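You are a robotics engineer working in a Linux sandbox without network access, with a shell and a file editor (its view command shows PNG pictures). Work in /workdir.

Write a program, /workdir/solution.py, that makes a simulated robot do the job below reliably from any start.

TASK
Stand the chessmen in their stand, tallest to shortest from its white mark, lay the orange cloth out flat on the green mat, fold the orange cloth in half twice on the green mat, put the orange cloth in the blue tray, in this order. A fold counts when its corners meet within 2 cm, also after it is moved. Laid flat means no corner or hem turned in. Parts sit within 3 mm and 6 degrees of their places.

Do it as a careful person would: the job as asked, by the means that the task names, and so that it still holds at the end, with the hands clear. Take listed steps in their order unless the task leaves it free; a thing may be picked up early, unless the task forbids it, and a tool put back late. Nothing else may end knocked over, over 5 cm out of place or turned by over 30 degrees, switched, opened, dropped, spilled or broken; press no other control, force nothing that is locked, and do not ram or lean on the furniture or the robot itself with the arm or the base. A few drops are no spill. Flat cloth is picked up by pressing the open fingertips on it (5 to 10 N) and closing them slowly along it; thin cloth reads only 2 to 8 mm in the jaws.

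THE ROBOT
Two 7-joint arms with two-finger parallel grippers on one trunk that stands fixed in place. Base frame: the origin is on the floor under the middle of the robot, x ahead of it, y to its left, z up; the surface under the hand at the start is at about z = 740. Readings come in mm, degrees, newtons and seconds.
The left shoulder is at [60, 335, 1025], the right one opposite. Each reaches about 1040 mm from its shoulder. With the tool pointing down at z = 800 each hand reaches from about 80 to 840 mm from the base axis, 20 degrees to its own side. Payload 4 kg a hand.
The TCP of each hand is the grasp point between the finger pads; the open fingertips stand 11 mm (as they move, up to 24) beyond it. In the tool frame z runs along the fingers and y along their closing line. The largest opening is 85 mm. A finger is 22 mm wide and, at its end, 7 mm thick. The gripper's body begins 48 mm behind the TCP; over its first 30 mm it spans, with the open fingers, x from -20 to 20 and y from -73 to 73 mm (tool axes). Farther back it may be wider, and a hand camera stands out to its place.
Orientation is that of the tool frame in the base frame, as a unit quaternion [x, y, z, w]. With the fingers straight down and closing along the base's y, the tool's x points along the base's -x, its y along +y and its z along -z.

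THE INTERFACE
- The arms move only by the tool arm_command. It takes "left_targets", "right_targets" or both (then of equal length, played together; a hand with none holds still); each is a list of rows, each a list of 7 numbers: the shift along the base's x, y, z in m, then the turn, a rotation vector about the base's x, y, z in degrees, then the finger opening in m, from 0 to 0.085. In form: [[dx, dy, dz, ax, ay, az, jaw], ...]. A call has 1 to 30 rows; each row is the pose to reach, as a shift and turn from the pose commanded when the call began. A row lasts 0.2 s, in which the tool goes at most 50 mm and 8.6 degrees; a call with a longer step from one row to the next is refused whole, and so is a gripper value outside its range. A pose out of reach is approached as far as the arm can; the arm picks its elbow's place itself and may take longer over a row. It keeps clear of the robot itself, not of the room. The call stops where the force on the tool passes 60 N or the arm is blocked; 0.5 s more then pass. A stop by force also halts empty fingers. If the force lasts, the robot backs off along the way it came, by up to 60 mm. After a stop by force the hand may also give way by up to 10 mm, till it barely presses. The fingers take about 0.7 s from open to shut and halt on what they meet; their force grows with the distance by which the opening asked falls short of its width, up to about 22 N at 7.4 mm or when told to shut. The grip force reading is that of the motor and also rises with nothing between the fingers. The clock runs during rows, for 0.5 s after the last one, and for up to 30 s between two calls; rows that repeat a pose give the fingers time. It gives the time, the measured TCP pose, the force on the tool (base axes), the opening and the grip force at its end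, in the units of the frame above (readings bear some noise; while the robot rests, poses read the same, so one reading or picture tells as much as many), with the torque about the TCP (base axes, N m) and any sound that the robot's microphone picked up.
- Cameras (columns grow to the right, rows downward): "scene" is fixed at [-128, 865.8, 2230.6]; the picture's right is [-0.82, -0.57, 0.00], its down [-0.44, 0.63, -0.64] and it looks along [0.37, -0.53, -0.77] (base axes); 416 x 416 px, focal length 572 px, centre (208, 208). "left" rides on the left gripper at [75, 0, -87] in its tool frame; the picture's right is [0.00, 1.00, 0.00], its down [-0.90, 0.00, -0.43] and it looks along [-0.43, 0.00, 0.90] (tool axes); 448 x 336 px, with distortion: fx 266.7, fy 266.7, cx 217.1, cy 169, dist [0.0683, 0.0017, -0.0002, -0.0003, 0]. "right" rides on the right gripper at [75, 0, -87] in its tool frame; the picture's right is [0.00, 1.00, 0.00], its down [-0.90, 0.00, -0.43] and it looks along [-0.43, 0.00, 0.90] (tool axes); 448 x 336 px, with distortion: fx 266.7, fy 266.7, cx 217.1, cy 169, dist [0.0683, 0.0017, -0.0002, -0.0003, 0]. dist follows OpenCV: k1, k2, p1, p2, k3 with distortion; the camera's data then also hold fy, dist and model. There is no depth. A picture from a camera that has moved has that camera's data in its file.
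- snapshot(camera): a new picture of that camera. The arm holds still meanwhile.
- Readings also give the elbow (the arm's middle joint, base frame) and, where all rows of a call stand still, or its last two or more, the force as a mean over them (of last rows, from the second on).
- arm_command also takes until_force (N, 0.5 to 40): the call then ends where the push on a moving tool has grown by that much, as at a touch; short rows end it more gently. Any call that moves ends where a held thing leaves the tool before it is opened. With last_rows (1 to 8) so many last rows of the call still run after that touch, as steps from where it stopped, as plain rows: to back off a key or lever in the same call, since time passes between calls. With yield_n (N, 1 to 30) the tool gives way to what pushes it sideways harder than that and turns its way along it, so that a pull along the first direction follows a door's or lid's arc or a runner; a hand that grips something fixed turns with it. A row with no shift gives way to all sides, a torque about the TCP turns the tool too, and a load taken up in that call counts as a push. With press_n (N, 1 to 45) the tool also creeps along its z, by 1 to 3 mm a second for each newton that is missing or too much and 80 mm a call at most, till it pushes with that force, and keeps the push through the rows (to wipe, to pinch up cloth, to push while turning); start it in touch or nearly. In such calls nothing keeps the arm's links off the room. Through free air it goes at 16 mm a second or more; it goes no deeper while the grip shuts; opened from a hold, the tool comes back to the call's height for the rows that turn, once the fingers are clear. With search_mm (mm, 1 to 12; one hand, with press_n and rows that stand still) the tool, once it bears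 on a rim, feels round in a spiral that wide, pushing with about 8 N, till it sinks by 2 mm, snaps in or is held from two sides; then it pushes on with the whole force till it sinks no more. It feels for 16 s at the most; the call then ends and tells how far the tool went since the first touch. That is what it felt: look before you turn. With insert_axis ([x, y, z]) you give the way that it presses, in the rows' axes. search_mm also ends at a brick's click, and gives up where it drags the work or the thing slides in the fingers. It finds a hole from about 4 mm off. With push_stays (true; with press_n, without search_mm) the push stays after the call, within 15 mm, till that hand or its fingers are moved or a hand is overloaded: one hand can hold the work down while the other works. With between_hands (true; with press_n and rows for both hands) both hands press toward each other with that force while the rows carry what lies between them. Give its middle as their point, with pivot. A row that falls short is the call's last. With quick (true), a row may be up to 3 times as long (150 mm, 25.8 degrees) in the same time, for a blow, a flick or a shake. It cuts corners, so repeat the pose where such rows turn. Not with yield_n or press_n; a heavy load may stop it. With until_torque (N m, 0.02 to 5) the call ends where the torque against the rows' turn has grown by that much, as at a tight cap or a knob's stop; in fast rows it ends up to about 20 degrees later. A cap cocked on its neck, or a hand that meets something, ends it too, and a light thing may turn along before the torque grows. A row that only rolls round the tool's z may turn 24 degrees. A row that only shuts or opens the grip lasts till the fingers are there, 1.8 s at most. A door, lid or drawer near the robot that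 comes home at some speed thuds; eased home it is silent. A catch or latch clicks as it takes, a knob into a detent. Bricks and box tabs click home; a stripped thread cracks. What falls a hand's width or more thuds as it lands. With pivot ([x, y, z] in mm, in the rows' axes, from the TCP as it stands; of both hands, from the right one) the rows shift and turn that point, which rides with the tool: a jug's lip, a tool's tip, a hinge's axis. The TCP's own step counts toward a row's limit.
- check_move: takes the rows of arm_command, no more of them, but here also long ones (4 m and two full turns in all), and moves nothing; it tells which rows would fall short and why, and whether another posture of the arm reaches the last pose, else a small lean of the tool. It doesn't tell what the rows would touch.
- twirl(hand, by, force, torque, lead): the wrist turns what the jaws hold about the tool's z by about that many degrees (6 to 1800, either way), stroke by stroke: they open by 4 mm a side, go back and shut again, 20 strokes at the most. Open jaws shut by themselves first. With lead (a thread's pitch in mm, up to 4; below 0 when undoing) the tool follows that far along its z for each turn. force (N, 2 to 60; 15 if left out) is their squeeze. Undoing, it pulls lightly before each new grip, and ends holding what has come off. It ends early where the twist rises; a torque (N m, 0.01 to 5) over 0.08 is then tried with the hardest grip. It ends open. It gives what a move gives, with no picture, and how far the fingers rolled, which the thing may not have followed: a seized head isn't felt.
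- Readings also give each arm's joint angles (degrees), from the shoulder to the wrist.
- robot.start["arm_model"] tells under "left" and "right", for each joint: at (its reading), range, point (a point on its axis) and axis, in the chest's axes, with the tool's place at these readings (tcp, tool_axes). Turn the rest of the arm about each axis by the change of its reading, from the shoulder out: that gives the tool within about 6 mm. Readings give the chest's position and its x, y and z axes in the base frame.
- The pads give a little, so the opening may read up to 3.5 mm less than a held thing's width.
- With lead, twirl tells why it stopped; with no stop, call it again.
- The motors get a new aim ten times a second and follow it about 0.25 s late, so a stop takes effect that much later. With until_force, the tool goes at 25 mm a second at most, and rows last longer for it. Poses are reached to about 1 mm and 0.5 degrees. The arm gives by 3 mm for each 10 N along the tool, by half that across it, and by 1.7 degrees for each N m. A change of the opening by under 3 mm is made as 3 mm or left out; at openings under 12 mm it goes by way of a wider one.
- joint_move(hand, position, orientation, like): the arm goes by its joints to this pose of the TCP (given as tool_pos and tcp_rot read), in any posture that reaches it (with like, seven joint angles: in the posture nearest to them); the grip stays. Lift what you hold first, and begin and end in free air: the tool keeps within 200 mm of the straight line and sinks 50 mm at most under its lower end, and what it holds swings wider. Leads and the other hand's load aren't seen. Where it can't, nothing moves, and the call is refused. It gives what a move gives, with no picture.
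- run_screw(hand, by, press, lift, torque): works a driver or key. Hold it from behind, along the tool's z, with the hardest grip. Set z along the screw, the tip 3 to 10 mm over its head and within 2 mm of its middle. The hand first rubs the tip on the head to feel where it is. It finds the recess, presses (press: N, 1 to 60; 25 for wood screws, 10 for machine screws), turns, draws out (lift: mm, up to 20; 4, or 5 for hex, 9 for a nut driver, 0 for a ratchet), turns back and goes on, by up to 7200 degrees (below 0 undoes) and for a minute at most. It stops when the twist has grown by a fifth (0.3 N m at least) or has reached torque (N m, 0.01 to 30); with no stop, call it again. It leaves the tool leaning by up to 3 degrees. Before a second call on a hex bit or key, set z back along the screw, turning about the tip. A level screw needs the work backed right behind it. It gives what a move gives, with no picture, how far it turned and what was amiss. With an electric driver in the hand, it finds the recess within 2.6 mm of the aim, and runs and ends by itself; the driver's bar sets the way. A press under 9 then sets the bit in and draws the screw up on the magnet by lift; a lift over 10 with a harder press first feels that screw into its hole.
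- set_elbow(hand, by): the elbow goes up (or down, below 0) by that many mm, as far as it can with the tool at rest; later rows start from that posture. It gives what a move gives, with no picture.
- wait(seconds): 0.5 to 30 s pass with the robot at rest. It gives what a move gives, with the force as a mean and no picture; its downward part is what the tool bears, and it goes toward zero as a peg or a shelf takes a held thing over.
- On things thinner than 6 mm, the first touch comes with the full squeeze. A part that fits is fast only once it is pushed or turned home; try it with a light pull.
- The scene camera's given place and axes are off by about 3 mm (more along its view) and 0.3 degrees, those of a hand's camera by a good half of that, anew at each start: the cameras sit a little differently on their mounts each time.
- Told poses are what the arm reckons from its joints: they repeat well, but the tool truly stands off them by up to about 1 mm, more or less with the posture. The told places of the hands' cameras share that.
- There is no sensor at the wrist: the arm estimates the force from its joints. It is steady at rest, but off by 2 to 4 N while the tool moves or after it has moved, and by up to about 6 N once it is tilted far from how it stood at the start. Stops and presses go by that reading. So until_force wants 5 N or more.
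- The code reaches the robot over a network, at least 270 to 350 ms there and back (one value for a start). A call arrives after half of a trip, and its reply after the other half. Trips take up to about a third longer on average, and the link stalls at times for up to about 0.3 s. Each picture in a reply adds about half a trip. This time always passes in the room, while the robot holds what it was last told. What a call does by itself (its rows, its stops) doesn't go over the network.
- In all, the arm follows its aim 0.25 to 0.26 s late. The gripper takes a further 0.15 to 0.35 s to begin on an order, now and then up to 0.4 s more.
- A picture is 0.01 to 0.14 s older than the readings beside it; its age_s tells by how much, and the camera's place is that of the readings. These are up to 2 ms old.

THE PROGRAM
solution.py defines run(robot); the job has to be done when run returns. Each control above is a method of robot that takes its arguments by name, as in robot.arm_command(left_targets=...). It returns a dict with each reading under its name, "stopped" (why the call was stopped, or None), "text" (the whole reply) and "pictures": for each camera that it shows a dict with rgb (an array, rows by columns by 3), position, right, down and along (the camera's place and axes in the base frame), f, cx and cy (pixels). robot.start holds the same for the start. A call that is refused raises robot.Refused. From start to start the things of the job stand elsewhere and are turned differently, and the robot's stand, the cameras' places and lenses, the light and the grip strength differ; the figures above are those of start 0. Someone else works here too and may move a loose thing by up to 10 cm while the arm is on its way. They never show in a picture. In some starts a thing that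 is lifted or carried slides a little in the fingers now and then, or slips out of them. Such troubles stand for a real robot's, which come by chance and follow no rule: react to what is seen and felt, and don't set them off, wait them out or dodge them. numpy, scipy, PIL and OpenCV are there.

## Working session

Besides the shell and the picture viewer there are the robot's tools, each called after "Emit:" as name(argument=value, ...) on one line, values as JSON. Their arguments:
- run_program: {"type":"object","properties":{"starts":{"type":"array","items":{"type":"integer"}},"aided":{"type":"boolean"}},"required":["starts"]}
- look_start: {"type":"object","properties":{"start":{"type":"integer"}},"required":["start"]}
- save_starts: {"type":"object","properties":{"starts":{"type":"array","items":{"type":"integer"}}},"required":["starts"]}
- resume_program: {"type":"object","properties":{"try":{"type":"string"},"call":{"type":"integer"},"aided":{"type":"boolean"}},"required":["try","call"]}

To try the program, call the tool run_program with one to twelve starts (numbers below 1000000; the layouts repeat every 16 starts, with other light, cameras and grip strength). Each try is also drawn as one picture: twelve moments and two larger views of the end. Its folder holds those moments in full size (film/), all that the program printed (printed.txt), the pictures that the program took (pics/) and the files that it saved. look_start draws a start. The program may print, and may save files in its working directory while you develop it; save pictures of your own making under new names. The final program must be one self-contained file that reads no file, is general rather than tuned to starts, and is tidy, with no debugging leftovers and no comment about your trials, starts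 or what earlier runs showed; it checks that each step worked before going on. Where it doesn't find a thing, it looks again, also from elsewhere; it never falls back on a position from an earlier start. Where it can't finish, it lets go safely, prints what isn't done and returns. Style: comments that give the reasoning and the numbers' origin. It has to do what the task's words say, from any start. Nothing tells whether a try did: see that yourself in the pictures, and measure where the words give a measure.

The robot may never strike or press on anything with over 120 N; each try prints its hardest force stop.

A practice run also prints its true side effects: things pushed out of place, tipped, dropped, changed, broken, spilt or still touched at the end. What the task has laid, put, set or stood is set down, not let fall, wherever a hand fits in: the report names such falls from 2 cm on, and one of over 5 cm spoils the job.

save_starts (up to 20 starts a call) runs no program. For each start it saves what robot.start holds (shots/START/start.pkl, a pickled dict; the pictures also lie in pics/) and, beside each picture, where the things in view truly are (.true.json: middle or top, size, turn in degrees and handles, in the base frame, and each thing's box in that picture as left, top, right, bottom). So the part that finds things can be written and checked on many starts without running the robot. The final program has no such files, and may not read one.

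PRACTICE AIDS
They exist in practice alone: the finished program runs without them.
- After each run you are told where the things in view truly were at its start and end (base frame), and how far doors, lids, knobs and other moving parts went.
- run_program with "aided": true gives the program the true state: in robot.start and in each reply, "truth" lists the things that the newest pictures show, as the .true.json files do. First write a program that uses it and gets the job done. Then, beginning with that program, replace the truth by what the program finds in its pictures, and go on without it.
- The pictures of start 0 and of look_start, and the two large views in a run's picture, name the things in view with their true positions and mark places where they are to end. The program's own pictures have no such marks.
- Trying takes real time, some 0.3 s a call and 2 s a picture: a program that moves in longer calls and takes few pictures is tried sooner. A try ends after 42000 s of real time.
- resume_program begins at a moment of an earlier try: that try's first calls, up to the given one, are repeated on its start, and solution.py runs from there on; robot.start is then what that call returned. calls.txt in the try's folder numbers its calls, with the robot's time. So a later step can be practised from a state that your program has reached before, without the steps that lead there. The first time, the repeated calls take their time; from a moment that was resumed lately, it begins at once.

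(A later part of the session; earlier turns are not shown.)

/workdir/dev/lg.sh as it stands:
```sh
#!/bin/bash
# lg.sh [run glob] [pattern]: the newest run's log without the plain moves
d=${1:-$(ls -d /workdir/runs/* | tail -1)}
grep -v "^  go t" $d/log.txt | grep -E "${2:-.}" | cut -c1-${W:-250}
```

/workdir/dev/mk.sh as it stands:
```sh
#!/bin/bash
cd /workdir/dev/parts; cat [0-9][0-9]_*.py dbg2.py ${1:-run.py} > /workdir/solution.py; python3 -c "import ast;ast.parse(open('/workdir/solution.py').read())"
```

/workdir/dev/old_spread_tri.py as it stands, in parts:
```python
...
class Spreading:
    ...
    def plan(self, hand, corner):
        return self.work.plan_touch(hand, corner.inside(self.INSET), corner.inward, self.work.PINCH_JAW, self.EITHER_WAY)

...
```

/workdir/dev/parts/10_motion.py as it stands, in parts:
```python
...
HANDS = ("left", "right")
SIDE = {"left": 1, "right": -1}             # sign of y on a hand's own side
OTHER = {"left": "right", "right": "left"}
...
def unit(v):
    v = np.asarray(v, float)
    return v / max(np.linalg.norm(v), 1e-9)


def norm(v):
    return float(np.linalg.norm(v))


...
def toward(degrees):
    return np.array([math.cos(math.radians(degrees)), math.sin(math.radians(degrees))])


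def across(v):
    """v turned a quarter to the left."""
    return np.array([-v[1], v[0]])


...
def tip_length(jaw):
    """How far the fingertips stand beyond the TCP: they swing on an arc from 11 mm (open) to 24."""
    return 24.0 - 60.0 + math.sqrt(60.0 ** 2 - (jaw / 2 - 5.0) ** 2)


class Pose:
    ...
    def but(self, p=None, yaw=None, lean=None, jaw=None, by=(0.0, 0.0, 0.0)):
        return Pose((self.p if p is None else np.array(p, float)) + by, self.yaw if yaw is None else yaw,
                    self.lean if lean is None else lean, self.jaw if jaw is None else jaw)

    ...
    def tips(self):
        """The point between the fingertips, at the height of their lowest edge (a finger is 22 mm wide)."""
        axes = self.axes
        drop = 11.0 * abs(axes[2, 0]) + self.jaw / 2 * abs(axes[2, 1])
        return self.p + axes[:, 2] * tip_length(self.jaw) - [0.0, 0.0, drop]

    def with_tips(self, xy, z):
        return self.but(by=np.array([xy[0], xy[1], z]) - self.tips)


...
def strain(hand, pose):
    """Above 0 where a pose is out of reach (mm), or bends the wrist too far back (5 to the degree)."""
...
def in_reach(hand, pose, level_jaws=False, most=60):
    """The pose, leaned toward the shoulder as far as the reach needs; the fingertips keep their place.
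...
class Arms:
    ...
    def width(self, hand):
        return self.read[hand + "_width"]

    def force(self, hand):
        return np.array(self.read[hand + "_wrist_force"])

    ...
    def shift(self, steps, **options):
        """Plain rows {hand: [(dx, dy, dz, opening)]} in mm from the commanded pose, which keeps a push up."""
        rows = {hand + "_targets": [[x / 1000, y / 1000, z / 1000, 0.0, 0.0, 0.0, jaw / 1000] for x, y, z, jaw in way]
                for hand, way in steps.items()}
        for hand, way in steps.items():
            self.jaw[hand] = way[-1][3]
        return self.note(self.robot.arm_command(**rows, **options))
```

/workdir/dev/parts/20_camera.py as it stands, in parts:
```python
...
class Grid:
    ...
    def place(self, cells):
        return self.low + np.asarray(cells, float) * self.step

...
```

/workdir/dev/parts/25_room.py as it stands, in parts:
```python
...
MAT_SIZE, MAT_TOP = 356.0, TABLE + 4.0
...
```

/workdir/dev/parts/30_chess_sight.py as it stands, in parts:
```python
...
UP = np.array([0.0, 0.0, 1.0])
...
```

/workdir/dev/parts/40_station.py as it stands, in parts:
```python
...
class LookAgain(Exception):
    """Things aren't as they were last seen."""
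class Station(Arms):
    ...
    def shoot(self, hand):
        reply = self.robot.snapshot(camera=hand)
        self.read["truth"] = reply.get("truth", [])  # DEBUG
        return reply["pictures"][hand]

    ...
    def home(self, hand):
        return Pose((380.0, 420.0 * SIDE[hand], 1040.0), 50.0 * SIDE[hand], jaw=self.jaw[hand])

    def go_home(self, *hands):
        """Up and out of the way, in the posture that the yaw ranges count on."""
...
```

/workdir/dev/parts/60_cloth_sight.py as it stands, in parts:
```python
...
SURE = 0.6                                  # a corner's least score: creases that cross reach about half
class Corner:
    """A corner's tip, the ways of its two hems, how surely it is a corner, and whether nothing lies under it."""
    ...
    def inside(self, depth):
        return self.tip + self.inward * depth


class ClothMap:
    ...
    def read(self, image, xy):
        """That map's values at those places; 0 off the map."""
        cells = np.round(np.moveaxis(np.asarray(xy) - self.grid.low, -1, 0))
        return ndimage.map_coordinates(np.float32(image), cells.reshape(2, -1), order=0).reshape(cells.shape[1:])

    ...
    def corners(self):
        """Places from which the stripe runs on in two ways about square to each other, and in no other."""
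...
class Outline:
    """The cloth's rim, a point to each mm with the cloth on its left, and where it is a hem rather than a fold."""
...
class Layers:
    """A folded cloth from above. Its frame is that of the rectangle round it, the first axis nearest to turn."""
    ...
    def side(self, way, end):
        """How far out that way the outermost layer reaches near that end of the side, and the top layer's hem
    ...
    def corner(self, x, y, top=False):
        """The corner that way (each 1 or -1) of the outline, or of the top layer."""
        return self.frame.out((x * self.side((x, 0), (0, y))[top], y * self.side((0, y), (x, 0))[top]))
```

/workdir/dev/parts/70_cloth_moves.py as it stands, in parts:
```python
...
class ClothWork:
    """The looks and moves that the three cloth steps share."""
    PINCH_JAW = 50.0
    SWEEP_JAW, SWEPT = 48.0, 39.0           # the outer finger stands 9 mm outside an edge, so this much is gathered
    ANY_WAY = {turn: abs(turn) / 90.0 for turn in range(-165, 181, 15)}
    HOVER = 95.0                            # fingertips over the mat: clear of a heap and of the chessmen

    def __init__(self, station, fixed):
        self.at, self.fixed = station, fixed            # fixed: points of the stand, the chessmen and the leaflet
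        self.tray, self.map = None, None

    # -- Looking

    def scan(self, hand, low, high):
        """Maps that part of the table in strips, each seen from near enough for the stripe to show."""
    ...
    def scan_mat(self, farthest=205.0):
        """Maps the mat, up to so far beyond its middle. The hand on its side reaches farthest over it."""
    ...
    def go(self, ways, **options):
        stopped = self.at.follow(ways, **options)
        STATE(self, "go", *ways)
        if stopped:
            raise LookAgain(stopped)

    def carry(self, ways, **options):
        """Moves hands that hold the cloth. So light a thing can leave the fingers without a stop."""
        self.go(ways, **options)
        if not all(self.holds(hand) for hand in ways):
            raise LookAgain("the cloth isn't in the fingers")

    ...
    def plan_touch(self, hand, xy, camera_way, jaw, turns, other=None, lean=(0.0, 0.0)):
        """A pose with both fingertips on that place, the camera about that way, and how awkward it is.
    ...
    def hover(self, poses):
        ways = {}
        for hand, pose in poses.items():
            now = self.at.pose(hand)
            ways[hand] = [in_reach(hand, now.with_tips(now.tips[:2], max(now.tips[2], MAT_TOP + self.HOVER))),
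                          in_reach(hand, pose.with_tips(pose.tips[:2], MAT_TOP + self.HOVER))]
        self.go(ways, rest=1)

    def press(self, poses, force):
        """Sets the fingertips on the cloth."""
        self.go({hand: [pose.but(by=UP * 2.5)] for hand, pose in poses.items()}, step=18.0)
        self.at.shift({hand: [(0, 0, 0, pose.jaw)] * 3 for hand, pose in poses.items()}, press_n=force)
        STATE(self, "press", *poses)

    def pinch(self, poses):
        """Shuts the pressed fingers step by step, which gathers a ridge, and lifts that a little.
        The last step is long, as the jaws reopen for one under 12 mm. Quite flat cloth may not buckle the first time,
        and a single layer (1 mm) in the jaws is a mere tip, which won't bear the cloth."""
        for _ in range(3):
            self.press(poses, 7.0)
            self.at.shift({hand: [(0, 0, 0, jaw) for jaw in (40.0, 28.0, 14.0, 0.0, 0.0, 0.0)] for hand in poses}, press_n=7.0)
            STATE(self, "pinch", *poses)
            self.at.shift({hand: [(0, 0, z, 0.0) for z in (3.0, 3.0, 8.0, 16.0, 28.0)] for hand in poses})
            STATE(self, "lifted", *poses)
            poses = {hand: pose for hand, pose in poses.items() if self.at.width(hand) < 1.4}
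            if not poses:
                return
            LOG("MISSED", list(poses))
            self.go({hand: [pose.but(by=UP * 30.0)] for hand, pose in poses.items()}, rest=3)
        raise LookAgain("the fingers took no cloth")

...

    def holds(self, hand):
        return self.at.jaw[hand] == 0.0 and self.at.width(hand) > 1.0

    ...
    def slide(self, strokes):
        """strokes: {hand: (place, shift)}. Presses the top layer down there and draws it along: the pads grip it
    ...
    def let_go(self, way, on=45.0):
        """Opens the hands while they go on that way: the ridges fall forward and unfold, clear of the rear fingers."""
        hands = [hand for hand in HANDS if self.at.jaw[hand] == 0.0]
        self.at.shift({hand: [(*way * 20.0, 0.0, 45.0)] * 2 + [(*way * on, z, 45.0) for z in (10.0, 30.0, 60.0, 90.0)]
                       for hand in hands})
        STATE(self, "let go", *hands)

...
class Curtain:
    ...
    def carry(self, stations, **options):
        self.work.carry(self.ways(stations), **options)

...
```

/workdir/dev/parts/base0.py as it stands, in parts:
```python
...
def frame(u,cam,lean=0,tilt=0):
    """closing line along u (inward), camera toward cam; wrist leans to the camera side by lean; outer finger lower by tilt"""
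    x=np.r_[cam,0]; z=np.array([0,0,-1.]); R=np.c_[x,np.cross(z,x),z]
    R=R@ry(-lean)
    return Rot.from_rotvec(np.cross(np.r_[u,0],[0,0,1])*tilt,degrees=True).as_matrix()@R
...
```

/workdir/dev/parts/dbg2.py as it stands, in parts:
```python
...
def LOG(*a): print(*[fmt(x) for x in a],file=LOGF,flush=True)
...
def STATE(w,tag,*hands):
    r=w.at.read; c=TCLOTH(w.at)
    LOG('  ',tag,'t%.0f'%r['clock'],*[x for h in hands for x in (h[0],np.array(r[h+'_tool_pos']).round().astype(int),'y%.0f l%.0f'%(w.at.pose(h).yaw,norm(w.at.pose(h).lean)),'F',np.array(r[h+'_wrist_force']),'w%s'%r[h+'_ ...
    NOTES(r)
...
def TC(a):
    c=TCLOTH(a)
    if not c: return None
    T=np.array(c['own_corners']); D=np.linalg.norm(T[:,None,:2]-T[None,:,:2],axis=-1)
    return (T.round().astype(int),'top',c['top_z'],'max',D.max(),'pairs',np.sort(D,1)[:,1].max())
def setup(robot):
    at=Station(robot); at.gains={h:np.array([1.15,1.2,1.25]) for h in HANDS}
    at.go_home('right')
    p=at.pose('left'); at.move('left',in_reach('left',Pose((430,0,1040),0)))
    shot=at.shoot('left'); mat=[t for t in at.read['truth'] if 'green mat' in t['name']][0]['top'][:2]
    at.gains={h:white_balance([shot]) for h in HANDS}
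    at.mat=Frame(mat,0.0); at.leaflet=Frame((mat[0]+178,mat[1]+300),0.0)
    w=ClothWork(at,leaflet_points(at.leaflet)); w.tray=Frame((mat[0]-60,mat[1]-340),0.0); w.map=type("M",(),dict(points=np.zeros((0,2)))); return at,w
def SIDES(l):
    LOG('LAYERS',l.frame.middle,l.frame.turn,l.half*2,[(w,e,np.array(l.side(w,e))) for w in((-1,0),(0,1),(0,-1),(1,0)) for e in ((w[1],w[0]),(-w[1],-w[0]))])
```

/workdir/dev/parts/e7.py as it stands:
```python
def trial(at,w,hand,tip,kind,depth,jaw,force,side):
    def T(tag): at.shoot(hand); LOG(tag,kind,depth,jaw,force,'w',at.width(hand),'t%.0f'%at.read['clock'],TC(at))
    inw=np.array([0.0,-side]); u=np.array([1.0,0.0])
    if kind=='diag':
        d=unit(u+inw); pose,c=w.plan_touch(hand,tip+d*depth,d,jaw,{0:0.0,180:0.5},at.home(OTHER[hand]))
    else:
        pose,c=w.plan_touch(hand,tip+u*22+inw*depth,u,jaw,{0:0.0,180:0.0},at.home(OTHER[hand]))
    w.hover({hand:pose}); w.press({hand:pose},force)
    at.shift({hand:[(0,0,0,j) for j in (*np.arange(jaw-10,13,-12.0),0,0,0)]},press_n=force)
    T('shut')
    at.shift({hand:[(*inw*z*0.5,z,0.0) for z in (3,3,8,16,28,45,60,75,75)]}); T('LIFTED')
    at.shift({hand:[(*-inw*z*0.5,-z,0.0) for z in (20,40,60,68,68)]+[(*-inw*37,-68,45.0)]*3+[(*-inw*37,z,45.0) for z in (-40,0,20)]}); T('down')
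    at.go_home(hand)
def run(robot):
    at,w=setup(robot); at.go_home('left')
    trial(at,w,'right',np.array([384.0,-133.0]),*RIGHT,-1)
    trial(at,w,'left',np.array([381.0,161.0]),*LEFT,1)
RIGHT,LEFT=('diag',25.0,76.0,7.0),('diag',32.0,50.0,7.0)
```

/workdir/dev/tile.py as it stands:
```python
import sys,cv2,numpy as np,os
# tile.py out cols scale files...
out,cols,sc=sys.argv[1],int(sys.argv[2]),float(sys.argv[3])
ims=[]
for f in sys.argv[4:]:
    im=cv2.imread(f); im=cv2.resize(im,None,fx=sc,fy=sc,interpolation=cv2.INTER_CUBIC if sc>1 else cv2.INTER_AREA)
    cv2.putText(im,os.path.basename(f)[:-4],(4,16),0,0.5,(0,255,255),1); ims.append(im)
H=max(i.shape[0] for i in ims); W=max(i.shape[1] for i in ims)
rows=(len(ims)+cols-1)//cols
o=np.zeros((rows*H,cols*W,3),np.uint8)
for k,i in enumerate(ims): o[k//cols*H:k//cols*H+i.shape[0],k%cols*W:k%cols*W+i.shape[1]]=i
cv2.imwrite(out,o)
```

Emit:
resume_program(try="039_start2", call=157, aided=true)

```text
start 2: the program ran to its end; ended at 399 s after 25 calls; force stops 0; side effects: none; picture: runs/046_start2/film.png
truly, at the start (base frame, mm): walnut display stand middle [564.0, 392.0, 750.0], turned -107.0 degrees; brass king middle [429.0, 331.0, 780.0], turned -112.0 degrees; brass queen middle [379.0, 227.0, 775.0], turned -27.0 degrees; brass bishop middle [470.0, 264.0, 770.0], turned 26.0 degrees; brass rook middle [381.0, 334.0, 765.0], turned -32.0 degrees; brass pawn middle [333.0, 231.0, 761.0], turned 56.0 degrees; brass pawn middle [425.0, 479.0, 761.0], turned -101.0 degrees; orange cloth middle [726.0, -320.0, 758.0], its own corners [[649.0, -272.0, 743.0], [640.0, -360.0, 753.0], [825.0, -323.0, 743.0], [736.0, -219.0, 743.0]], 32% lying open; green mat top [512.0, 20.0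, 744.0], turned 90.0 degrees; blue tray top [431.0, -339.0, 744.0], turned 94.0 degrees; blue tray middle [431.0, -339.0, 752.0], turned -86.0 degrees; chessmen leaflet middle [786.0, 320.0, 873.0], turned -90.0 degrees
truly, at the end (base frame, mm): walnut display stand middle [564.0, 392.0, 750.0], turned -107.0 degrees; brass king middle [429.0, 331.0, 780.0], turned -112.0 degrees; brass queen middle [379.0, 227.0, 775.0], turned -27.0 degrees; brass bishop middle [470.0, 264.0, 770.0], turned 26.0 degrees; brass rook middle [381.0, 334.0, 765.0], turned -32.0 degrees; brass pawn middle [333.0, 231.0, 761.0], turned 56.0 degrees; brass pawn middle [425.0, 479.0, 761.0], turned -101.0 degrees; orange cloth middle [428.0, 19.0, 751.0], its own corners [[353.0, 147.0, 745.0], [377.0, 106.0, 745.0], [365.0, -113.0, 745.0], [371.0, -116.0, 752.0]], 45% lying open; green mat top [512.0, 20.0, 744.0], turned 90.0 degrees; blue tray top [431.0, -339.0, 744.0], turned 94.0 degrees; blue tray middle [431.0, -339.0, 752.0], turned -86.0 degrees
```

```bash
cd /workdir && dev/lg.sh "" "shut|LIFT|down"; sed -i '$d' dev/parts/e7.py; echo "RIGHT,LEFT=('diag',25.0,76.0,7.0),('diag',32.0,50.0,7.0)" >> dev/parts/e7.py; bash dev/mk.sh e7.py
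```

```text
shut edge 25.00 70.00 8.00 w 11.70 t342 [[[345 125 745] [379 151 745] [387 -111 745] [381 -112 752]] top 770.00 max 263.01 pairs 42.80]
LIFTED edge 25.00 70.00 8.00 w 11.70 t345 [[[345 125 745] [379 151 745] [381 -130 747] [381 -79 824]] top 843.00 max 281.01 pairs 51.00]
down edge 25.00 70.00 8.00 w 45.60 t349 [[[345 125 745] [379 151 745] [383 -140 745] [383 -130 759]] top 774.00 max 291.03 pairs 42.80]
shut edge 50.00 60.00 10.00 w 6.00 t380 [[[356 129 747] [382 140 753] [366 -117 745] [373 -121 750]] top 772.00 max 261.16 pairs 28.23]
LIFTED edge 50.00 60.00 10.00 w 4.50 t383 [[[353 94 823] [364 84 786] [365 -114 745] [372 -118 752]] top 839.00 max 212.85 pairs 14.87]
down edge 50.00 60.00 10.00 w 44.70 t386 [[[353 147 745] [377 106 745] [365 -113 745] [371 -116 752]] top 783.00 max 263.62 pairs 47.51]
```

Emit:
resume_program(try="039_start2", call=157, aided=true)

```text
start 2: the program ran to its end; ended at 391 s after 25 calls; force stops 0; side effects: none; picture: runs/047_start2/film.png
truly, at the start (base frame, mm): walnut display stand middle [564.0, 392.0, 750.0], turned -107.0 degrees; brass king middle [429.0, 331.0, 780.0], turned -112.0 degrees; brass queen middle [379.0, 227.0, 775.0], turned -27.0 degrees; brass bishop middle [470.0, 264.0, 770.0], turned 26.0 degrees; brass rook middle [381.0, 334.0, 765.0], turned -32.0 degrees; brass pawn middle [333.0, 231.0, 761.0], turned 56.0 degrees; brass pawn middle [425.0, 479.0, 761.0], turned -101.0 degrees; orange cloth middle [726.0, -320.0, 758.0], its own corners [[649.0, -272.0, 743.0], [640.0, -360.0, 753.0], [825.0, -323.0, 743.0], [736.0, -219.0, 743.0]], 32% lying open; green mat top [512.0, 20.0, 744.0], turned 90.0 degrees; blue tray top [431.0, -339.0, 744.0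], turned 94.0 degrees; blue tray middle [431.0, -339.0, 752.0], turned -86.0 degrees; chessmen leaflet middle [786.0, 320.0, 873.0], turned -90.0 degrees
truly, at the end (base frame, mm): walnut display stand middle [564.0, 392.0, 750.0], turned -107.0 degrees; brass king middle [429.0, 331.0, 780.0], turned -112.0 degrees; brass queen middle [379.0, 227.0, 775.0], turned -27.0 degrees; brass bishop middle [470.0, 264.0, 770.0], turned 26.0 degrees; brass rook middle [381.0, 334.0, 765.0], turned -32.0 degrees; brass pawn middle [333.0, 231.0, 761.0], turned 56.0 degrees; brass pawn middle [425.0, 479.0, 761.0], turned -101.0 degrees; orange cloth middle [444.0, 9.0, 752.0], its own corners [[374.0, 145.0, 747.0], [375.0, 146.0, 745.0], [406.0, -142.0, 745.0], [394.0, -148.0, 752.0]], 43% lying open; green mat top [512.0, 20.0, 744.0], turned 90.0 degrees; blue tray top [431.0, -339.0, 744.0], turned 94.0 degrees; blue tray middle [431.0, -339.0, 752.0], turned -86.0 degrees
```

```bash
cd /workdir && dev/lg.sh "" "shut|LIFT|down"
```

```text
shut diag 25.00 76.00 7.00 w 5.70 t346 [[[355 125 748] [371 139 745] [389 -133 745] [382 -124 772]] top 776.00 max 272.59 pairs 21.26]
LIFTED diag 25.00 76.00 7.00 w 5.10 t349 [[[355 125 748] [372 139 745] [388 -96 817] [382 -88 846]] top 848.00 max 235.54 pairs 22.02]
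down diag 25.00 76.00 7.00 w 45.30 t353 [[[356 125 748] [372 139 745] [410 -143 745] [411 -158 751]] top 785.00 max 299.55 pairs 21.26]
shut diag 32.00 50.00 7.00 w 1.50 t374 [[[375 146 746] [375 143 745] [406 -142 745] [394 -148 752]] top 784.00 max 294.61 pairs 13.42]
LIFTED diag 32.00 50.00 7.00 w 1.50 t377 [[[390 124 804] [375 146 745] [406 -142 745] [394 -148 752]] top 831.00 max 294.61 pairs 26.63]
down diag 32.00 50.00 7.00 w 45.30 t382 [[[374 145 747] [375 146 745] [406 -142 745] [394 -148 752]] top 784.00 max 294.61 pairs 13.42]
```

```bash
cd /workdir && cat > dev/parts/e7.py <<'E'
def trial(at,w,hand,tip,inner,jaw,force,side):
    def T(tag): at.shoot(hand); LOG(tag,inner,jaw,force,'w',at.width(hand),'F',at.force(hand),'t%.0f'%at.read['clock'],TC(at))
    inw=np.array([0.0,-side]); u=np.array([1.0,0.0])
    pose,c=w.plan_touch(hand,tip+u*22+inw*(inner-jaw/2),u,jaw,{0:0.0,180:0.0},at.home(OTHER[hand]))
    w.hover({hand:pose}); w.press({hand:pose.but(by=UP*2)},force); T('press')
    jaws=[*np.arange(jaw,11.0,-3.0),4.0,4.0,4.0,4.0,4.0]
    at.shift({hand:[(*inw*(jaw-a)/2,tip_length(a)-tip_length(jaw),b*(b>4)) for a,b in zip(jaws,jaws[1:])]})
    T('shut')
    at.shift({hand:[(*inw*z*0.8,z,0.0) for z in (3,3,8,16,28,45,60,75,75)]}); T('LIFTED')
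    at.shift({hand:[(*-inw*z*0.8,-z,0.0) for z in (20,40,60,66,66)]+[(*-inw*70,-66,45.0)]*3+[(*-inw*80,z,45.0) for z in (-40,0,20)]}); T('down')
    at.go_home(hand)
def run(robot):
    at,w=setup(robot); at.go_home('left')
    trial(at,w,'right',np.array([384.0,-133.0]),*RIGHT,-1)
    trial(at,w,'left',np.array([381.0,160.0]),*LEFT,1)
RIGHT,LEFT=(52.0,46.0,14.0),(60.0,52.0,20.0)
E
bash dev/mk.sh e7.py && python3 dev/undef.py
```

```text
(no output)
```

Emit:
resume_program(try="039_start2", call=157, aided=true)

```text
start 2: the program ran to its end; ended at 396 s after 27 calls; force stops 0; side effects: none; picture: runs/048_start2/film.png
truly, at the start (base frame, mm): walnut display stand middle [564.0, 392.0, 750.0], turned -107.0 degrees; brass king middle [429.0, 331.0, 780.0], turned -112.0 degrees; brass queen middle [379.0, 227.0, 775.0], turned -27.0 degrees; brass bishop middle [470.0, 264.0, 770.0], turned 26.0 degrees; brass rook middle [381.0, 334.0, 765.0], turned -32.0 degrees; brass pawn middle [333.0, 231.0, 761.0], turned 56.0 degrees; brass pawn middle [425.0, 479.0, 761.0], turned -101.0 degrees; orange cloth middle [726.0, -320.0, 758.0], its own corners [[649.0, -272.0, 743.0], [640.0, -360.0, 753.0], [825.0, -323.0, 743.0], [736.0, -219.0, 743.0]], 32% lying open; green mat top [512.0, 20.0, 744.0], turned 90.0 degrees; blue tray top [431.0, -339.0, 744.0], turned 94.0 degrees; blue tray middle [431.0, -339.0, 752.0], turned -86.0 degrees; chessmen leaflet middle [786.0, 320.0, 873.0], turned -90.0 degrees
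truly, at the end (base frame, mm): walnut display stand middle [564.0, 392.0, 750.0], turned -107.0 degrees; brass king middle [429.0, 331.0, 780.0], turned -112.0 degrees; brass queen middle [379.0, 227.0, 775.0], turned -27.0 degrees; brass bishop middle [470.0, 264.0, 770.0], turned 26.0 degrees; brass rook middle [381.0, 334.0, 765.0], turned -32.0 degrees; brass pawn middle [333.0, 231.0, 761.0], turned 56.0 degrees; brass pawn middle [425.0, 479.0, 761.0], turned -101.0 degrees; orange cloth middle [446.0, 16.0, 748.0], its own corners [[369.0, 135.0, 756.0], [385.0, 167.0, 745.0], [384.0, -128.0, 745.0], [383.0, -122.0, 754.0]], 49% lying open; green mat top [512.0, 20.0, 744.0], turned 90.0 degrees; blue tray top [431.0, -339.0, 744.0], turned 94.0 degrees; blue tray middle [431.0, -339.0, 752.0], turned -86.0 degrees
```

```bash
cd /workdir && dev/lg.sh "" "^press|shut|LIFT|down";  R=$(ls -d runs/* | tail -1); python3 dev/tile.py dev/v.png 4 1.0 $(ls $R/pics/*.png | tail -8)
```

```text
press 52.00 46.00 14.00 w 46.80 F [-2.5 -1.2 13.8] t337 [[[375 157 747] [385 163 745] [384 -131 745] [381 -137 751]] top 762.00 max 300.03 pairs 11.66]
shut 52.00 46.00 14.00 w 3.30 F [-0.3 -4.9 12.4] t342 [[[367 150 748] [385 163 745] [384 -127 745] [382 -106 749]] top 772.00 max 290.00 pairs 22.20]
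LIFTED 52.00 46.00 14.00 w 2.40 F [1.3 1.4 1.9] t346 [[[367 150 748] [385 163 745] [384 -128 745] [381 -45 814]] top 836.00 max 291.00 pairs 83.05]
down 52.00 46.00 14.00 w 45.60 F [-1.1 0.8 2.9] t349 [[[367 150 748] [385 163 745] [384 -128 745] [384 -120 753]] top 765.00 max 291.00 pairs 22.20]
press 60.00 52.00 20.00 w 53.70 F [-2.8 3.4 20. ] t370 [[[368 151 750] [385 163 744] [384 -128 745] [384 -120 753]] top 765.00 max 291.00 pairs 20.81]
shut 60.00 52.00 20.00 w 3.90 F [0.1 9. 21.9] t375 [[[379 107 757] [385 161 745] [384 -128 745] [383 -121 753]] top 771.00 max 289.00 pairs 54.33]
LIFTED 60.00 52.00 20.00 w 2.40 F [2.1 -0.3 1.7] t379 [[[377 43 823] [385 161 745] [384 -128 745] [383 -121 753]] top 837.00 max 289.00 pairs 118.27]
down 60.00 52.00 20.00 w 45.30 F [0.2 0.8 -0.5] t382 [[[369 135 756] [385 167 745] [384 -128 745] [383 -122 754]] top 767.00 max 295.00 pairs 35.78]
```

View /workdir/dev/v.png

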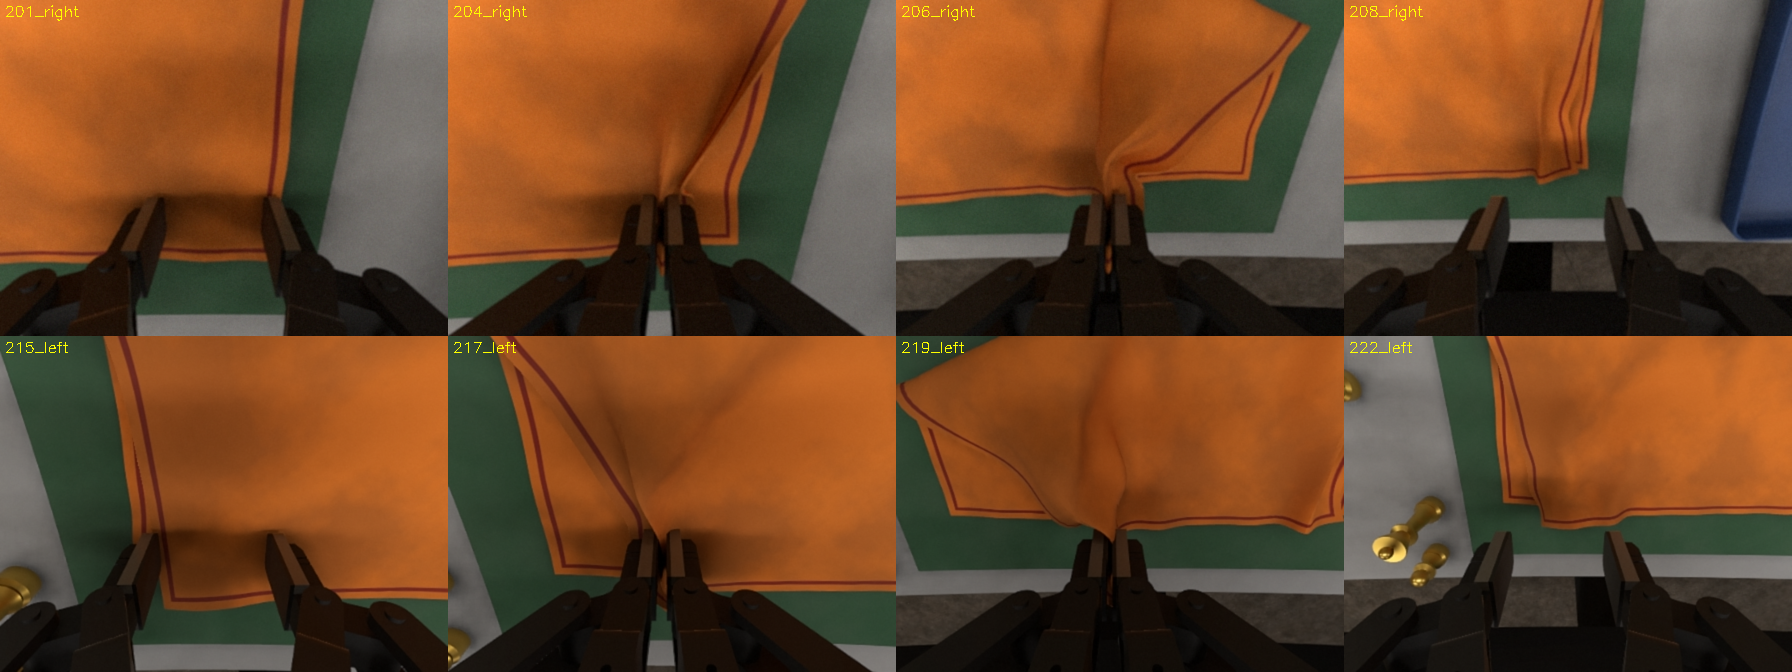

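```bash
cd /workdir && cp dev/parts/85_fold.py dev/old_fold.py && python3 - <<'E'
p='dev/parts/70_cloth_moves.py'; s=open(p).read()
old=s[s.index('    def pinch(self'):s.index('    def holds(self')]
new='''    def pinch(self, poses, inward=None):
        """Shuts the pressed fingers step by step, which gathers a ridge of the top layer, and lifts that a little.
        The last step is long, as the jaws reopen for one under 12 mm. Quite flat cloth may not buckle the first time,
        and a single layer (1 mm) in the jaws is a mere tip, which won't bear the cloth.
        With inward, the hands go that way meanwhile, so that the inner fingers don't draw the cloth out of place."""
        for _ in range(3):
            self.press(poses, 7.0)
            if inward is None:
                self.at.shift({hand: [(0, 0, 0, jaw) for jaw in (40.0, 28.0, 14.0, 0.0, 0.0, 0.0)] for hand in poses},
                              press_n=7.0)
            else:
                first, jaws = self.SWEEP_JAW, [*np.arange(self.SWEEP_JAW - 3.0, 11.0, -3.0), *[0.0] * 5]
                self.at.shift({hand: [(*inward * (first - jaw) * self.SWEEP_GAIN, tip_length(jaw) - tip_length(first), jaw)
                                      for jaw in jaws] for hand in poses})
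            STATE(self, "pinch", *poses)
            ahead = np.zeros(2) if inward is None else inward * 0.6
            self.at.shift({hand: [(*ahead * z, z, 0.0) for z in (3.0, 3.0, 8.0, 16.0, 28.0)] for hand in poses})
            STATE(self, "lifted", *poses)
            poses = {hand: pose for hand, pose in poses.items() if self.at.width(hand) < 1.4}
            if not poses:
                return
            LOG("MISSED", list(poses))
            self.go({hand: [pose.but(by=UP * 30.0)] for hand, pose in poses.items()}, rest=3)
        raise LookAgain("the fingers took no cloth")

'''
s=s.replace(old,new).replace('''    SWEEP_JAW, SWEPT = 48.0, 39.0           # the outer finger stands 9 mm outside an edge, so this much is gathered
''','''    SWEEP_JAW, SWEEP_GAIN = 45.0, 0.6
''')
open(p,'w').write(s)
E
cat > dev/parts/85_fold.py <<'E'


# ---- Steps 3 and 4: the folds, and the way into the tray

class Folding:
    """Folds the far hem onto the near one, then the right edge onto the left one. A pinch takes the top layer only,
    so the second fold goes layer by layer, and each corner is set right while it lies on top."""
    GATHERED = 47.0                         # from an edge to the inner finger; the outer one just stands on the edge
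    UNFOLDS = 62.0                          # how far beyond the fingertips that edge comes to lie

    def __init__(self, work):
        self.work, self.at = work, work.at

    def plan_edge(self, hand, place, way, camera_way, lean, other):
        """The pose to gather an edge from at that place; the hand leans toward its camera."""
        work = self.work
        return work.plan_touch(hand, place + way * (self.GATHERED - work.SWEEP_JAW / 2), camera_way, work.SWEEP_JAW,
                               {0: 0.0}, other, camera_way * lean)

    def turn_over(self, poses, holds, goals, under):
        """Carries an edge over in an arc, its points holds onto goals. under: the height of what lies there."""
        work, way = self.work, unit(sum(goals.values()) - sum(holds.values()))
        work.hover(poses)
        work.pinch(poses, way)
        self.T("PINCHED")  # DEBUG
        ways = {}
        for hand, pose in poses.items():
            start, end = self.at.pose(hand).tips[:2], goals[hand] - way * self.UNFOLDS
            top = norm(goals[hand] - holds[hand]) / 2 - self.GATHERED
            ways[hand] = [in_reach(hand, pose.but(jaw=0.0).with_tips(start + (end - start) * part, MAT_TOP + under + height))
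                          for part, height in ((0.3, top), (0.6, top), (0.93, 25.0), (1.0, 5.0))]
        work.carry(ways, step=25.0, rest=1)
        self.T("OVER")  # DEBUG
        work.let_go(way)
        self.T("LET GO")  # DEBUG

    def T(self, tag):  # DEBUG
        hand = min(HANDS, key=lambda hand: self.at.pose(hand).p[2])  # DEBUG
        self.at.shoot(hand); LOG(tag, TC(self.at))  # DEBUG

    def once(self, flat):
        far, near = dict(zip(HANDS, flat.tips[::3])), dict(zip(HANDS, flat.tips[1:3]))
        way = unit(sum(near.values()) - sum(far.values()))
        holds, goals = ({hand: ends[hand] + unit(ends[OTHER[hand]] - ends[hand]) * Outline.HOLD for hand in HANDS}
                        for ends in (far, near))
        poses = {hand: self.plan_edge(hand, holds[hand], way, across(way) * SIDE[hand], 0.0, self.at.home(OTHER[hand]))[0]
                 for hand in HANDS}
        self.turn_over(poses, holds, goals, 2.0)
        self.work.slide({hand: (goals[hand] - way * 25.0, np.zeros(2)) for hand in HANDS})
        self.T("PATTED")  # DEBUG

    def upper(self, half):
        work, plans = self.work, []
        u = toward(half.frame.turn)
        way = across(u)
        holds = [half.corner(-1, -1, True) + u * 22.0, half.corner(1, -1, True) - u * 22.0]
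        stack = (half.corner(-1, 1) + half.corner(-1, 1, True)) / 2
        goals = [stack + u * 22.0, stack + u * (22.0 + (holds[1] - holds[0]) @ u)]
        for hands in (HANDS, HANDS[::-1]):
            poses, cost = {}, 0.0
            for hand, hold, goal, camera_way, lean in zip(hands, holds, goals, (-u, u), (0.0, 12.0)):
                poses[hand], awkward = self.plan_edge(hand, hold, way, camera_way, lean, poses.get(hands[0], self.at.home(hands[1])))
                cost += awkward + (poses[hand] is not None and max(strain(hand, poses[hand].with_tips(goal, MAT_TOP + 60.0)) + 50.0, 0.0) / 10.0)
            plans.append((cost, poses, dict(zip(hands, holds)), dict(zip(hands, goals))))
        LOG("fold 2", [plan[0] for plan in plans], holds, goals)
        cost, poses, holds, goals = min(plans, key=lambda plan: plan[0])
        # The hands turn while they are still apart, each on its own side.
        self.at.go_home(*HANDS)
        work.go({hand: [in_reach(hand, pose.but(by=(0.0, 150.0 * SIDE[hand], 170.0)))] for hand, pose in poses.items()})
        self.turn_over(poses, holds, goals, 5.0)
        work.go({hand: [in_reach(hand, self.at.pose(hand).but(by=(0.0, 120.0 * SIDE[hand], 80.0)))] for hand in HANDS})
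        self.at.go_home("left")
        work.slide({"right": (stack + (u - way) * 22.0, np.zeros(2))})
        self.T("PATTED")  # DEBUG
        return Corner(stack, [u, -way], 1.0, True)

    def lower(self, stack):
        work = self.work
        middle = stack.inside(110.0)
        cloth = work.scan("right", middle - (75.0, 100.0), middle + (75.0, 100.0))
        strays = [corner for corner in cloth.corners() if corner.score > SURE and norm(corner.tip - stack.tip) > 60.0
                  and corner.inward @ unit(stack.tip - corner.tip) > 0.7]
        stray = strays[0]
        way = unit(stack.tip - stray.tip)
        hold, goal = stray.inside(11.0), stack.inside(11.0)
        pose, cost = min((self.plan_edge("right", hold, way, across(way) * side, 0.0, None) for side in (1, -1)),
                         key=lambda plan: plan[1])
        LOG("stray", stray.tip, stray.inward, way, cost)
        self.turn_over({"right": pose}, {"right": hold}, {"right": goal}, 9.0)
        work.slide({"right": (stack.inside(30.0), np.zeros(2))})
        self.T("PATTED")  # DEBUG
        return Layers(work.scan("right", middle - (75.0, 100.0), middle + (75.0, 100.0)), self.at.mat.turn)
E
cat > dev/parts/e6.py <<'E'
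def run(robot):
    at,w=setup(robot); f=Folding(w)
    f.once(Outline(w.scan_mat()))
    h=Layers(w.scan_mat(70.0), at.mat.turn); SIDES(h)
    SIDES(f.lower(f.upper(h)))
E
bash dev/mk.sh e6.py && python3 dev/undef.py
```

```text
(no output)
```

Emit:
resume_program(try="035_start2", call=126, aided=true)

```text
start 2: the program crashed; ended at 322 s after 33 calls; force stops 0; side effects: none; picture: runs/049_start2/film.png
truly, at the start (base frame, mm): walnut display stand middle [564.0, 392.0, 750.0], turned -107.0 degrees; brass king middle [429.0, 331.0, 780.0], turned -112.0 degrees; brass queen middle [379.0, 227.0, 775.0], turned -27.0 degrees; brass bishop middle [470.0, 264.0, 770.0], turned 26.0 degrees; brass rook middle [381.0, 334.0, 765.0], turned -32.0 degrees; brass pawn middle [333.0, 231.0, 761.0], turned 56.0 degrees; brass pawn middle [425.0, 479.0, 761.0], turned -101.0 degrees; orange cloth middle [726.0, -320.0, 758.0], its own corners [[649.0, -272.0, 743.0], [640.0, -360.0, 753.0], [825.0, -323.0, 743.0], [736.0, -219.0, 743.0]], 32% lying open; green mat top [512.0, 20.0, 744.0], turned 90.0 degrees; blue tray top [431.0, -339.0, 744.0], turned 94.0 degrees; blue tray middle [431.0, -339.0, 752.0], turned -86.0 degrees; chessmen leaflet middle [786.0, 320.0, 873.0], turned -90.0 degrees
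truly, at the end (base frame, mm): walnut display stand middle [564.0, 392.0, 750.0], turned -107.0 degrees; brass king middle [429.0, 331.0, 780.0], turned -112.0 degrees; brass queen middle [379.0, 227.0, 775.0], turned -27.0 degrees; brass bishop middle [470.0, 264.0, 770.0], turned 26.0 degrees; brass rook middle [381.0, 334.0, 765.0], turned -32.0 degrees; brass pawn middle [333.0, 231.0, 761.0], turned 56.0 degrees; brass pawn middle [425.0, 479.0, 761.0], turned -101.0 degrees; orange cloth middle [435.0, 17.0, 747.0], its own corners [[372.0, 164.0, 749.0], [362.0, 165.0, 745.0], [363.0, -129.0, 745.0], [370.0, -127.0, 754.0]], 51% lying open; green mat top [512.0, 20.0, 744.0], turned 90.0 degrees; blue tray top [431.0, -339.0, 744.0], turned 94.0 degrees; blue tray middle [431.0, -339.0, 752.0], turned -86.0 degrees
Traceback (most recent call last):
  File "solution.py", line 1900, in run
    SIDES(f.lower(f.upper(h)))
                  ~~~~~~~^^^
  File "solution.py", line 1818, in upper
    work.go({hand: [in_reach(hand, pose.but(by=(0.0, 150.0 * SIDE[hand], 170.0)))] for hand, pose in poses.items()})
                                   ^^^^^^^^
AttributeError: 'NoneType' object has no attribute 'but'
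```

```bash
cd /workdir && dev/lg.sh "" "^[A-Za-z]|pinch|lifted";  R=$(ls -d runs/* | tail -1); python3 dev/tile.py dev/v.png 4 1.0 $(ls $R/pics/*.png | tail -12)
```

```text
MAP 1 scan t269 open 0.97 [[[362 163] 0.99 F e2] [[362 -129] 0.99 F e1] [[657 -135] 0.99 F e2] [[657 158] 0.99 F e3]] | [[[656 160 749] [362 165 745] [362 -128 745] [656 -133 746]] 749.00 0.99]
  pinch t282 l [608 136 770] y89 l1 F [3.7 0.3 3.6] w2.7 r [608 -111 770] y-91 l1 F [1.5 1.4 6.1] w2.7
  lifted t284 l [589 137 795] y89 l0 F [0.5 1.4 -0.2] w2.7 r [588 -112 795] y-91 l0 F [0.7 1.9 1.5] w2.7
PINCHED [[[590 161 771] [362 165 745] [362 -128 745] [588 -131 769]] top 788.00 max 372.41 pairs 228.04]
OVER [[[425 164 751] [362 165 745] [364 -130 745] [424 -128 751]] top 768.00 max 300.26 pairs 63.01]
LET GO [[[373 164 752] [362 165 745] [363 -129 745] [372 -127 758]] top 762.00 max 294.00 pairs 11.05]
slide {'left': (array([386.9, 140.6]), array([0., 0.])), 'right': (array([386.8, -107.8]), array([0., 0.]))}
PATTED [[[372 164 749] [362 165 745] [363 -129 745] [370 -127 754]] top 762.00 max 294.00 pairs 10.05]
MAP 2 scan t315 open 0.50 [[[369 -132] 0.50  e5] [[374 159] 0.49  e5] [[371 162] 0.26  e2]] | [[[372 164 749] [362 165 745] [363 -129 745] [370 -127 754]] 762.00 0.51]
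LAYERS [435.1 13.7] 0.31 [147.5 304. ] [[[-1 0] [0 -1] [71.2 64.7]] [[-1 0] [0 1] [73.2 60.7]] [[0 1] [1 0] [146. 147.]] [[0 1] [-1 0] [147.5 148. ]] [[0 -1] [-1 0] [145.5 146. ]] [[0 -1] [1 0] [149.5 149. ]] [[1 0] [0 1] [73.7 nan]] [[1 0] [0 -1] [7
fold 2 [inf inf] [[393.1 -132.6] [nan nan]] [[389.3 161.2] [nan nan]]
```

View /workdir/dev/v.png

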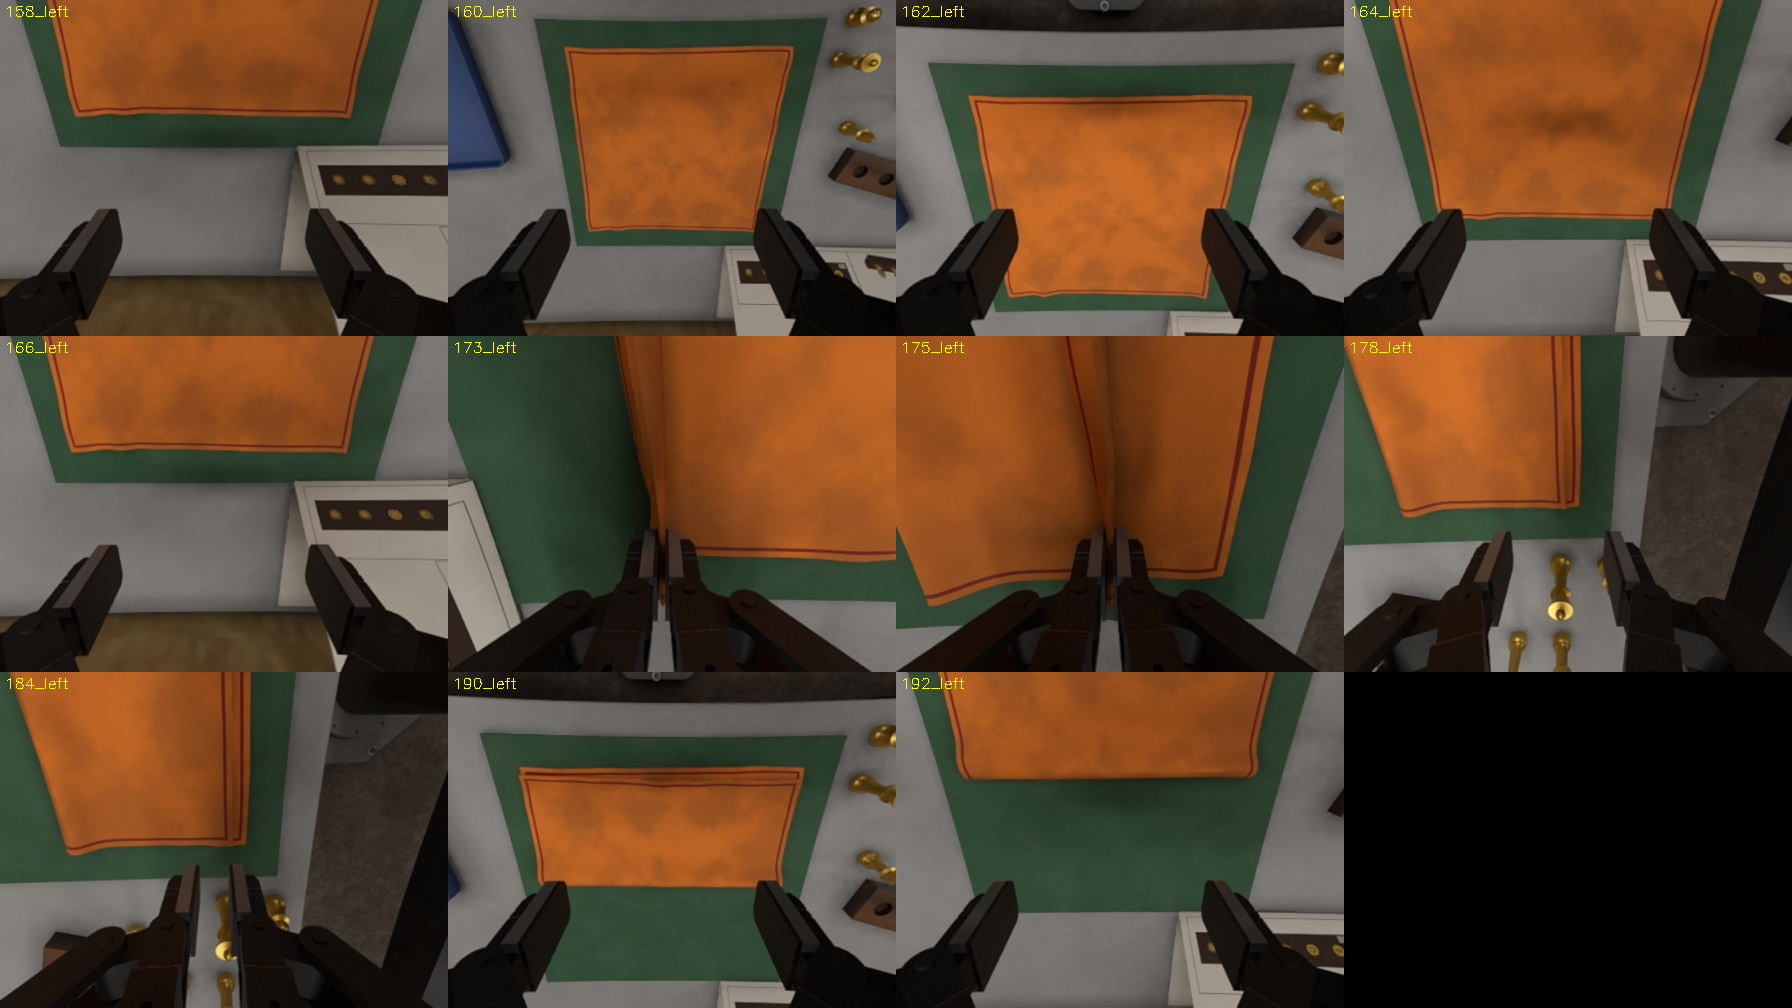

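```bash
cd /workdir && tail -2 runs/049_start2/calls.txt && python3 - <<'E'
p='dev/parts/85_fold.py'; s=open(p).read()
s=s.replace("half.corner(1, -1, True) - u * 22.0]","half.corner(1, -1) - u * 22.0 + way * 3.0]").replace("UNFOLDS = 62.0","UNFOLDS = 54.0")
open(p,'w').write(s)
E
sed -i '/f.once/d' dev/parts/e6.py; bash dev/mk.sh e6.py
```

```text
158 317.3 s arm_command
159 321.4 s joint_move
```

Emit:
resume_program(try="049_start2", call=159, aided=true)

```text
start 2: the program crashed; ended at 382 s after 30 calls; force stops 0; side effects: none; picture: runs/050_start2/film.png
truly, at the start (base frame, mm): walnut display stand middle [564.0, 392.0, 750.0], turned -107.0 degrees; brass king middle [429.0, 331.0, 780.0], turned -112.0 degrees; brass queen middle [379.0, 227.0, 775.0], turned -27.0 degrees; brass bishop middle [470.0, 264.0, 770.0], turned 26.0 degrees; brass rook middle [381.0, 334.0, 765.0], turned -32.0 degrees; brass pawn middle [333.0, 231.0, 761.0], turned 56.0 degrees; brass pawn middle [425.0, 479.0, 761.0], turned -101.0 degrees; orange cloth middle [726.0, -320.0, 758.0], its own corners [[649.0, -272.0, 743.0], [640.0, -360.0, 753.0], [825.0, -323.0, 743.0], [736.0, -219.0, 743.0]], 32% lying open; green mat top [512.0, 20.0, 744.0], turned 90.0 degrees; blue tray top [431.0, -339.0, 744.0], turned 94.0 degrees; blue tray middle [431.0, -339.0, 752.0], turned -86.0 degrees; chessmen leaflet middle [786.0, 320.0, 873.0], turned -90.0 degrees
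truly, at the end (base frame, mm): walnut display stand middle [564.0, 392.0, 750.0], turned -107.0 degrees; brass king middle [429.0, 331.0, 780.0], turned -112.0 degrees; brass queen middle [379.0, 227.0, 775.0], turned -27.0 degrees; brass bishop middle [470.0, 264.0, 770.0], turned 26.0 degrees; brass rook middle [381.0, 334.0, 765.0], turned -32.0 degrees; brass pawn middle [333.0, 231.0, 761.0], turned 56.0 degrees; brass pawn middle [425.0, 479.0, 761.0], turned -101.0 degrees; orange cloth middle [432.0, 95.0, 749.0], its own corners [[370.0, 168.0, 747.0], [362.0, 165.0, 745.0], [360.0, 151.0, 749.0], [362.0, 160.0, 751.0]], 26% lying open; green mat top [512.0, 20.0, 744.0], turned 90.0 degrees; blue tray top [431.0, -339.0, 744.0], turned 94.0 degrees; chessmen leaflet middle [786.0, 320.0, 873.0], turned -90.0 degrees
Traceback (most recent call last):
  File "solution.py", line 1899, in run
    SIDES(f.lower(f.upper(h)))
          ~~~~~~~^^^^^^^^^^^^
  File "solution.py", line 1832, in lower
    stray = strays[0]
            ~~~~~~^^^
IndexError: list index out of range
```

```bash
cd /workdir && dev/lg.sh "" "^[A-Za-z]|pinch|lifted";  R=$(ls -d runs/* | tail -1); python3 dev/tile.py dev/v.png 4 1.0 $(ls $R/pics/*.png | tail -12)
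```

```text
MAP 1 scan t329 open 0.50 [[[370 -132] 0.50  e5] [[374 160] 0.49  e5] [[372 162] 0.26  e2]] | [[[372 164 749] [362 165 745] [363 -129 745] [370 -127 754]] 762.00 0.51]
LAYERS [435.1 14.2] 0.31 [147.4 305. ] [[[-1 0] [0 -1] [71.2 64.7]] [[-1 0] [0 1] [73.2 60.7]] [[0 1] [1 0] [146. 146.5]] [[0 1] [-1 0] [147. 147.5]] [[0 -1] [-1 0] [146. 146.5]] [[0 -1] [1 0] [150. 149.5]] [[1 0] [0 1] [74.2 nan]] [[1 0] [0 -1] [74.
fold 2 [4.41 1.20] [[393.2 -132.6] [488.1 -132.6]] [[389.3 161.2] [484.3 161.7]]
  pinch t350 r [393 -83 771] y0 l0 F [-0.8 -2. 9. ] w2.7 l [490 -85 771] y180 l11 F [1.5 -3.2 7. ] w6.9
  lifted t352 r [393 -65 797] y1 l0 F [0.7 1.4 3.7] w2.7 l [490 -63 792] y180 l12 F [1.1 2.8 0.1] w6.9
PINCHED [[[372 165 749] [362 165 745] [378 -122 755] [370 -66 775]] top 792.00 max 287.45 pairs 56.57]
OVER [[[370 166 748] [362 165 745] [397 36 762] [367 106 756]] top 781.00 max 133.66 pairs 76.16]
LET GO [[[370 167 747] [362 165 745] [361 152 751] [363 160 753]] top 780.00 max 17.49 pairs 8.25]
slide {'right': (array([389.5, 139.2]), array([0., 0.]))}
PATTED [[[370 168 747] [362 165 745] [360 151 749] [362 160 751]] top 780.00 max 19.72 pairs 9.22]
MAP 2 scan t382 open 0.26 [[[358 151] 0.50  e2] [[360 156] 0.22  e5]] | [[[370 168 747] [362 165 745] [360 151 749] [362 160 751]] 780.00 0.26]
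```

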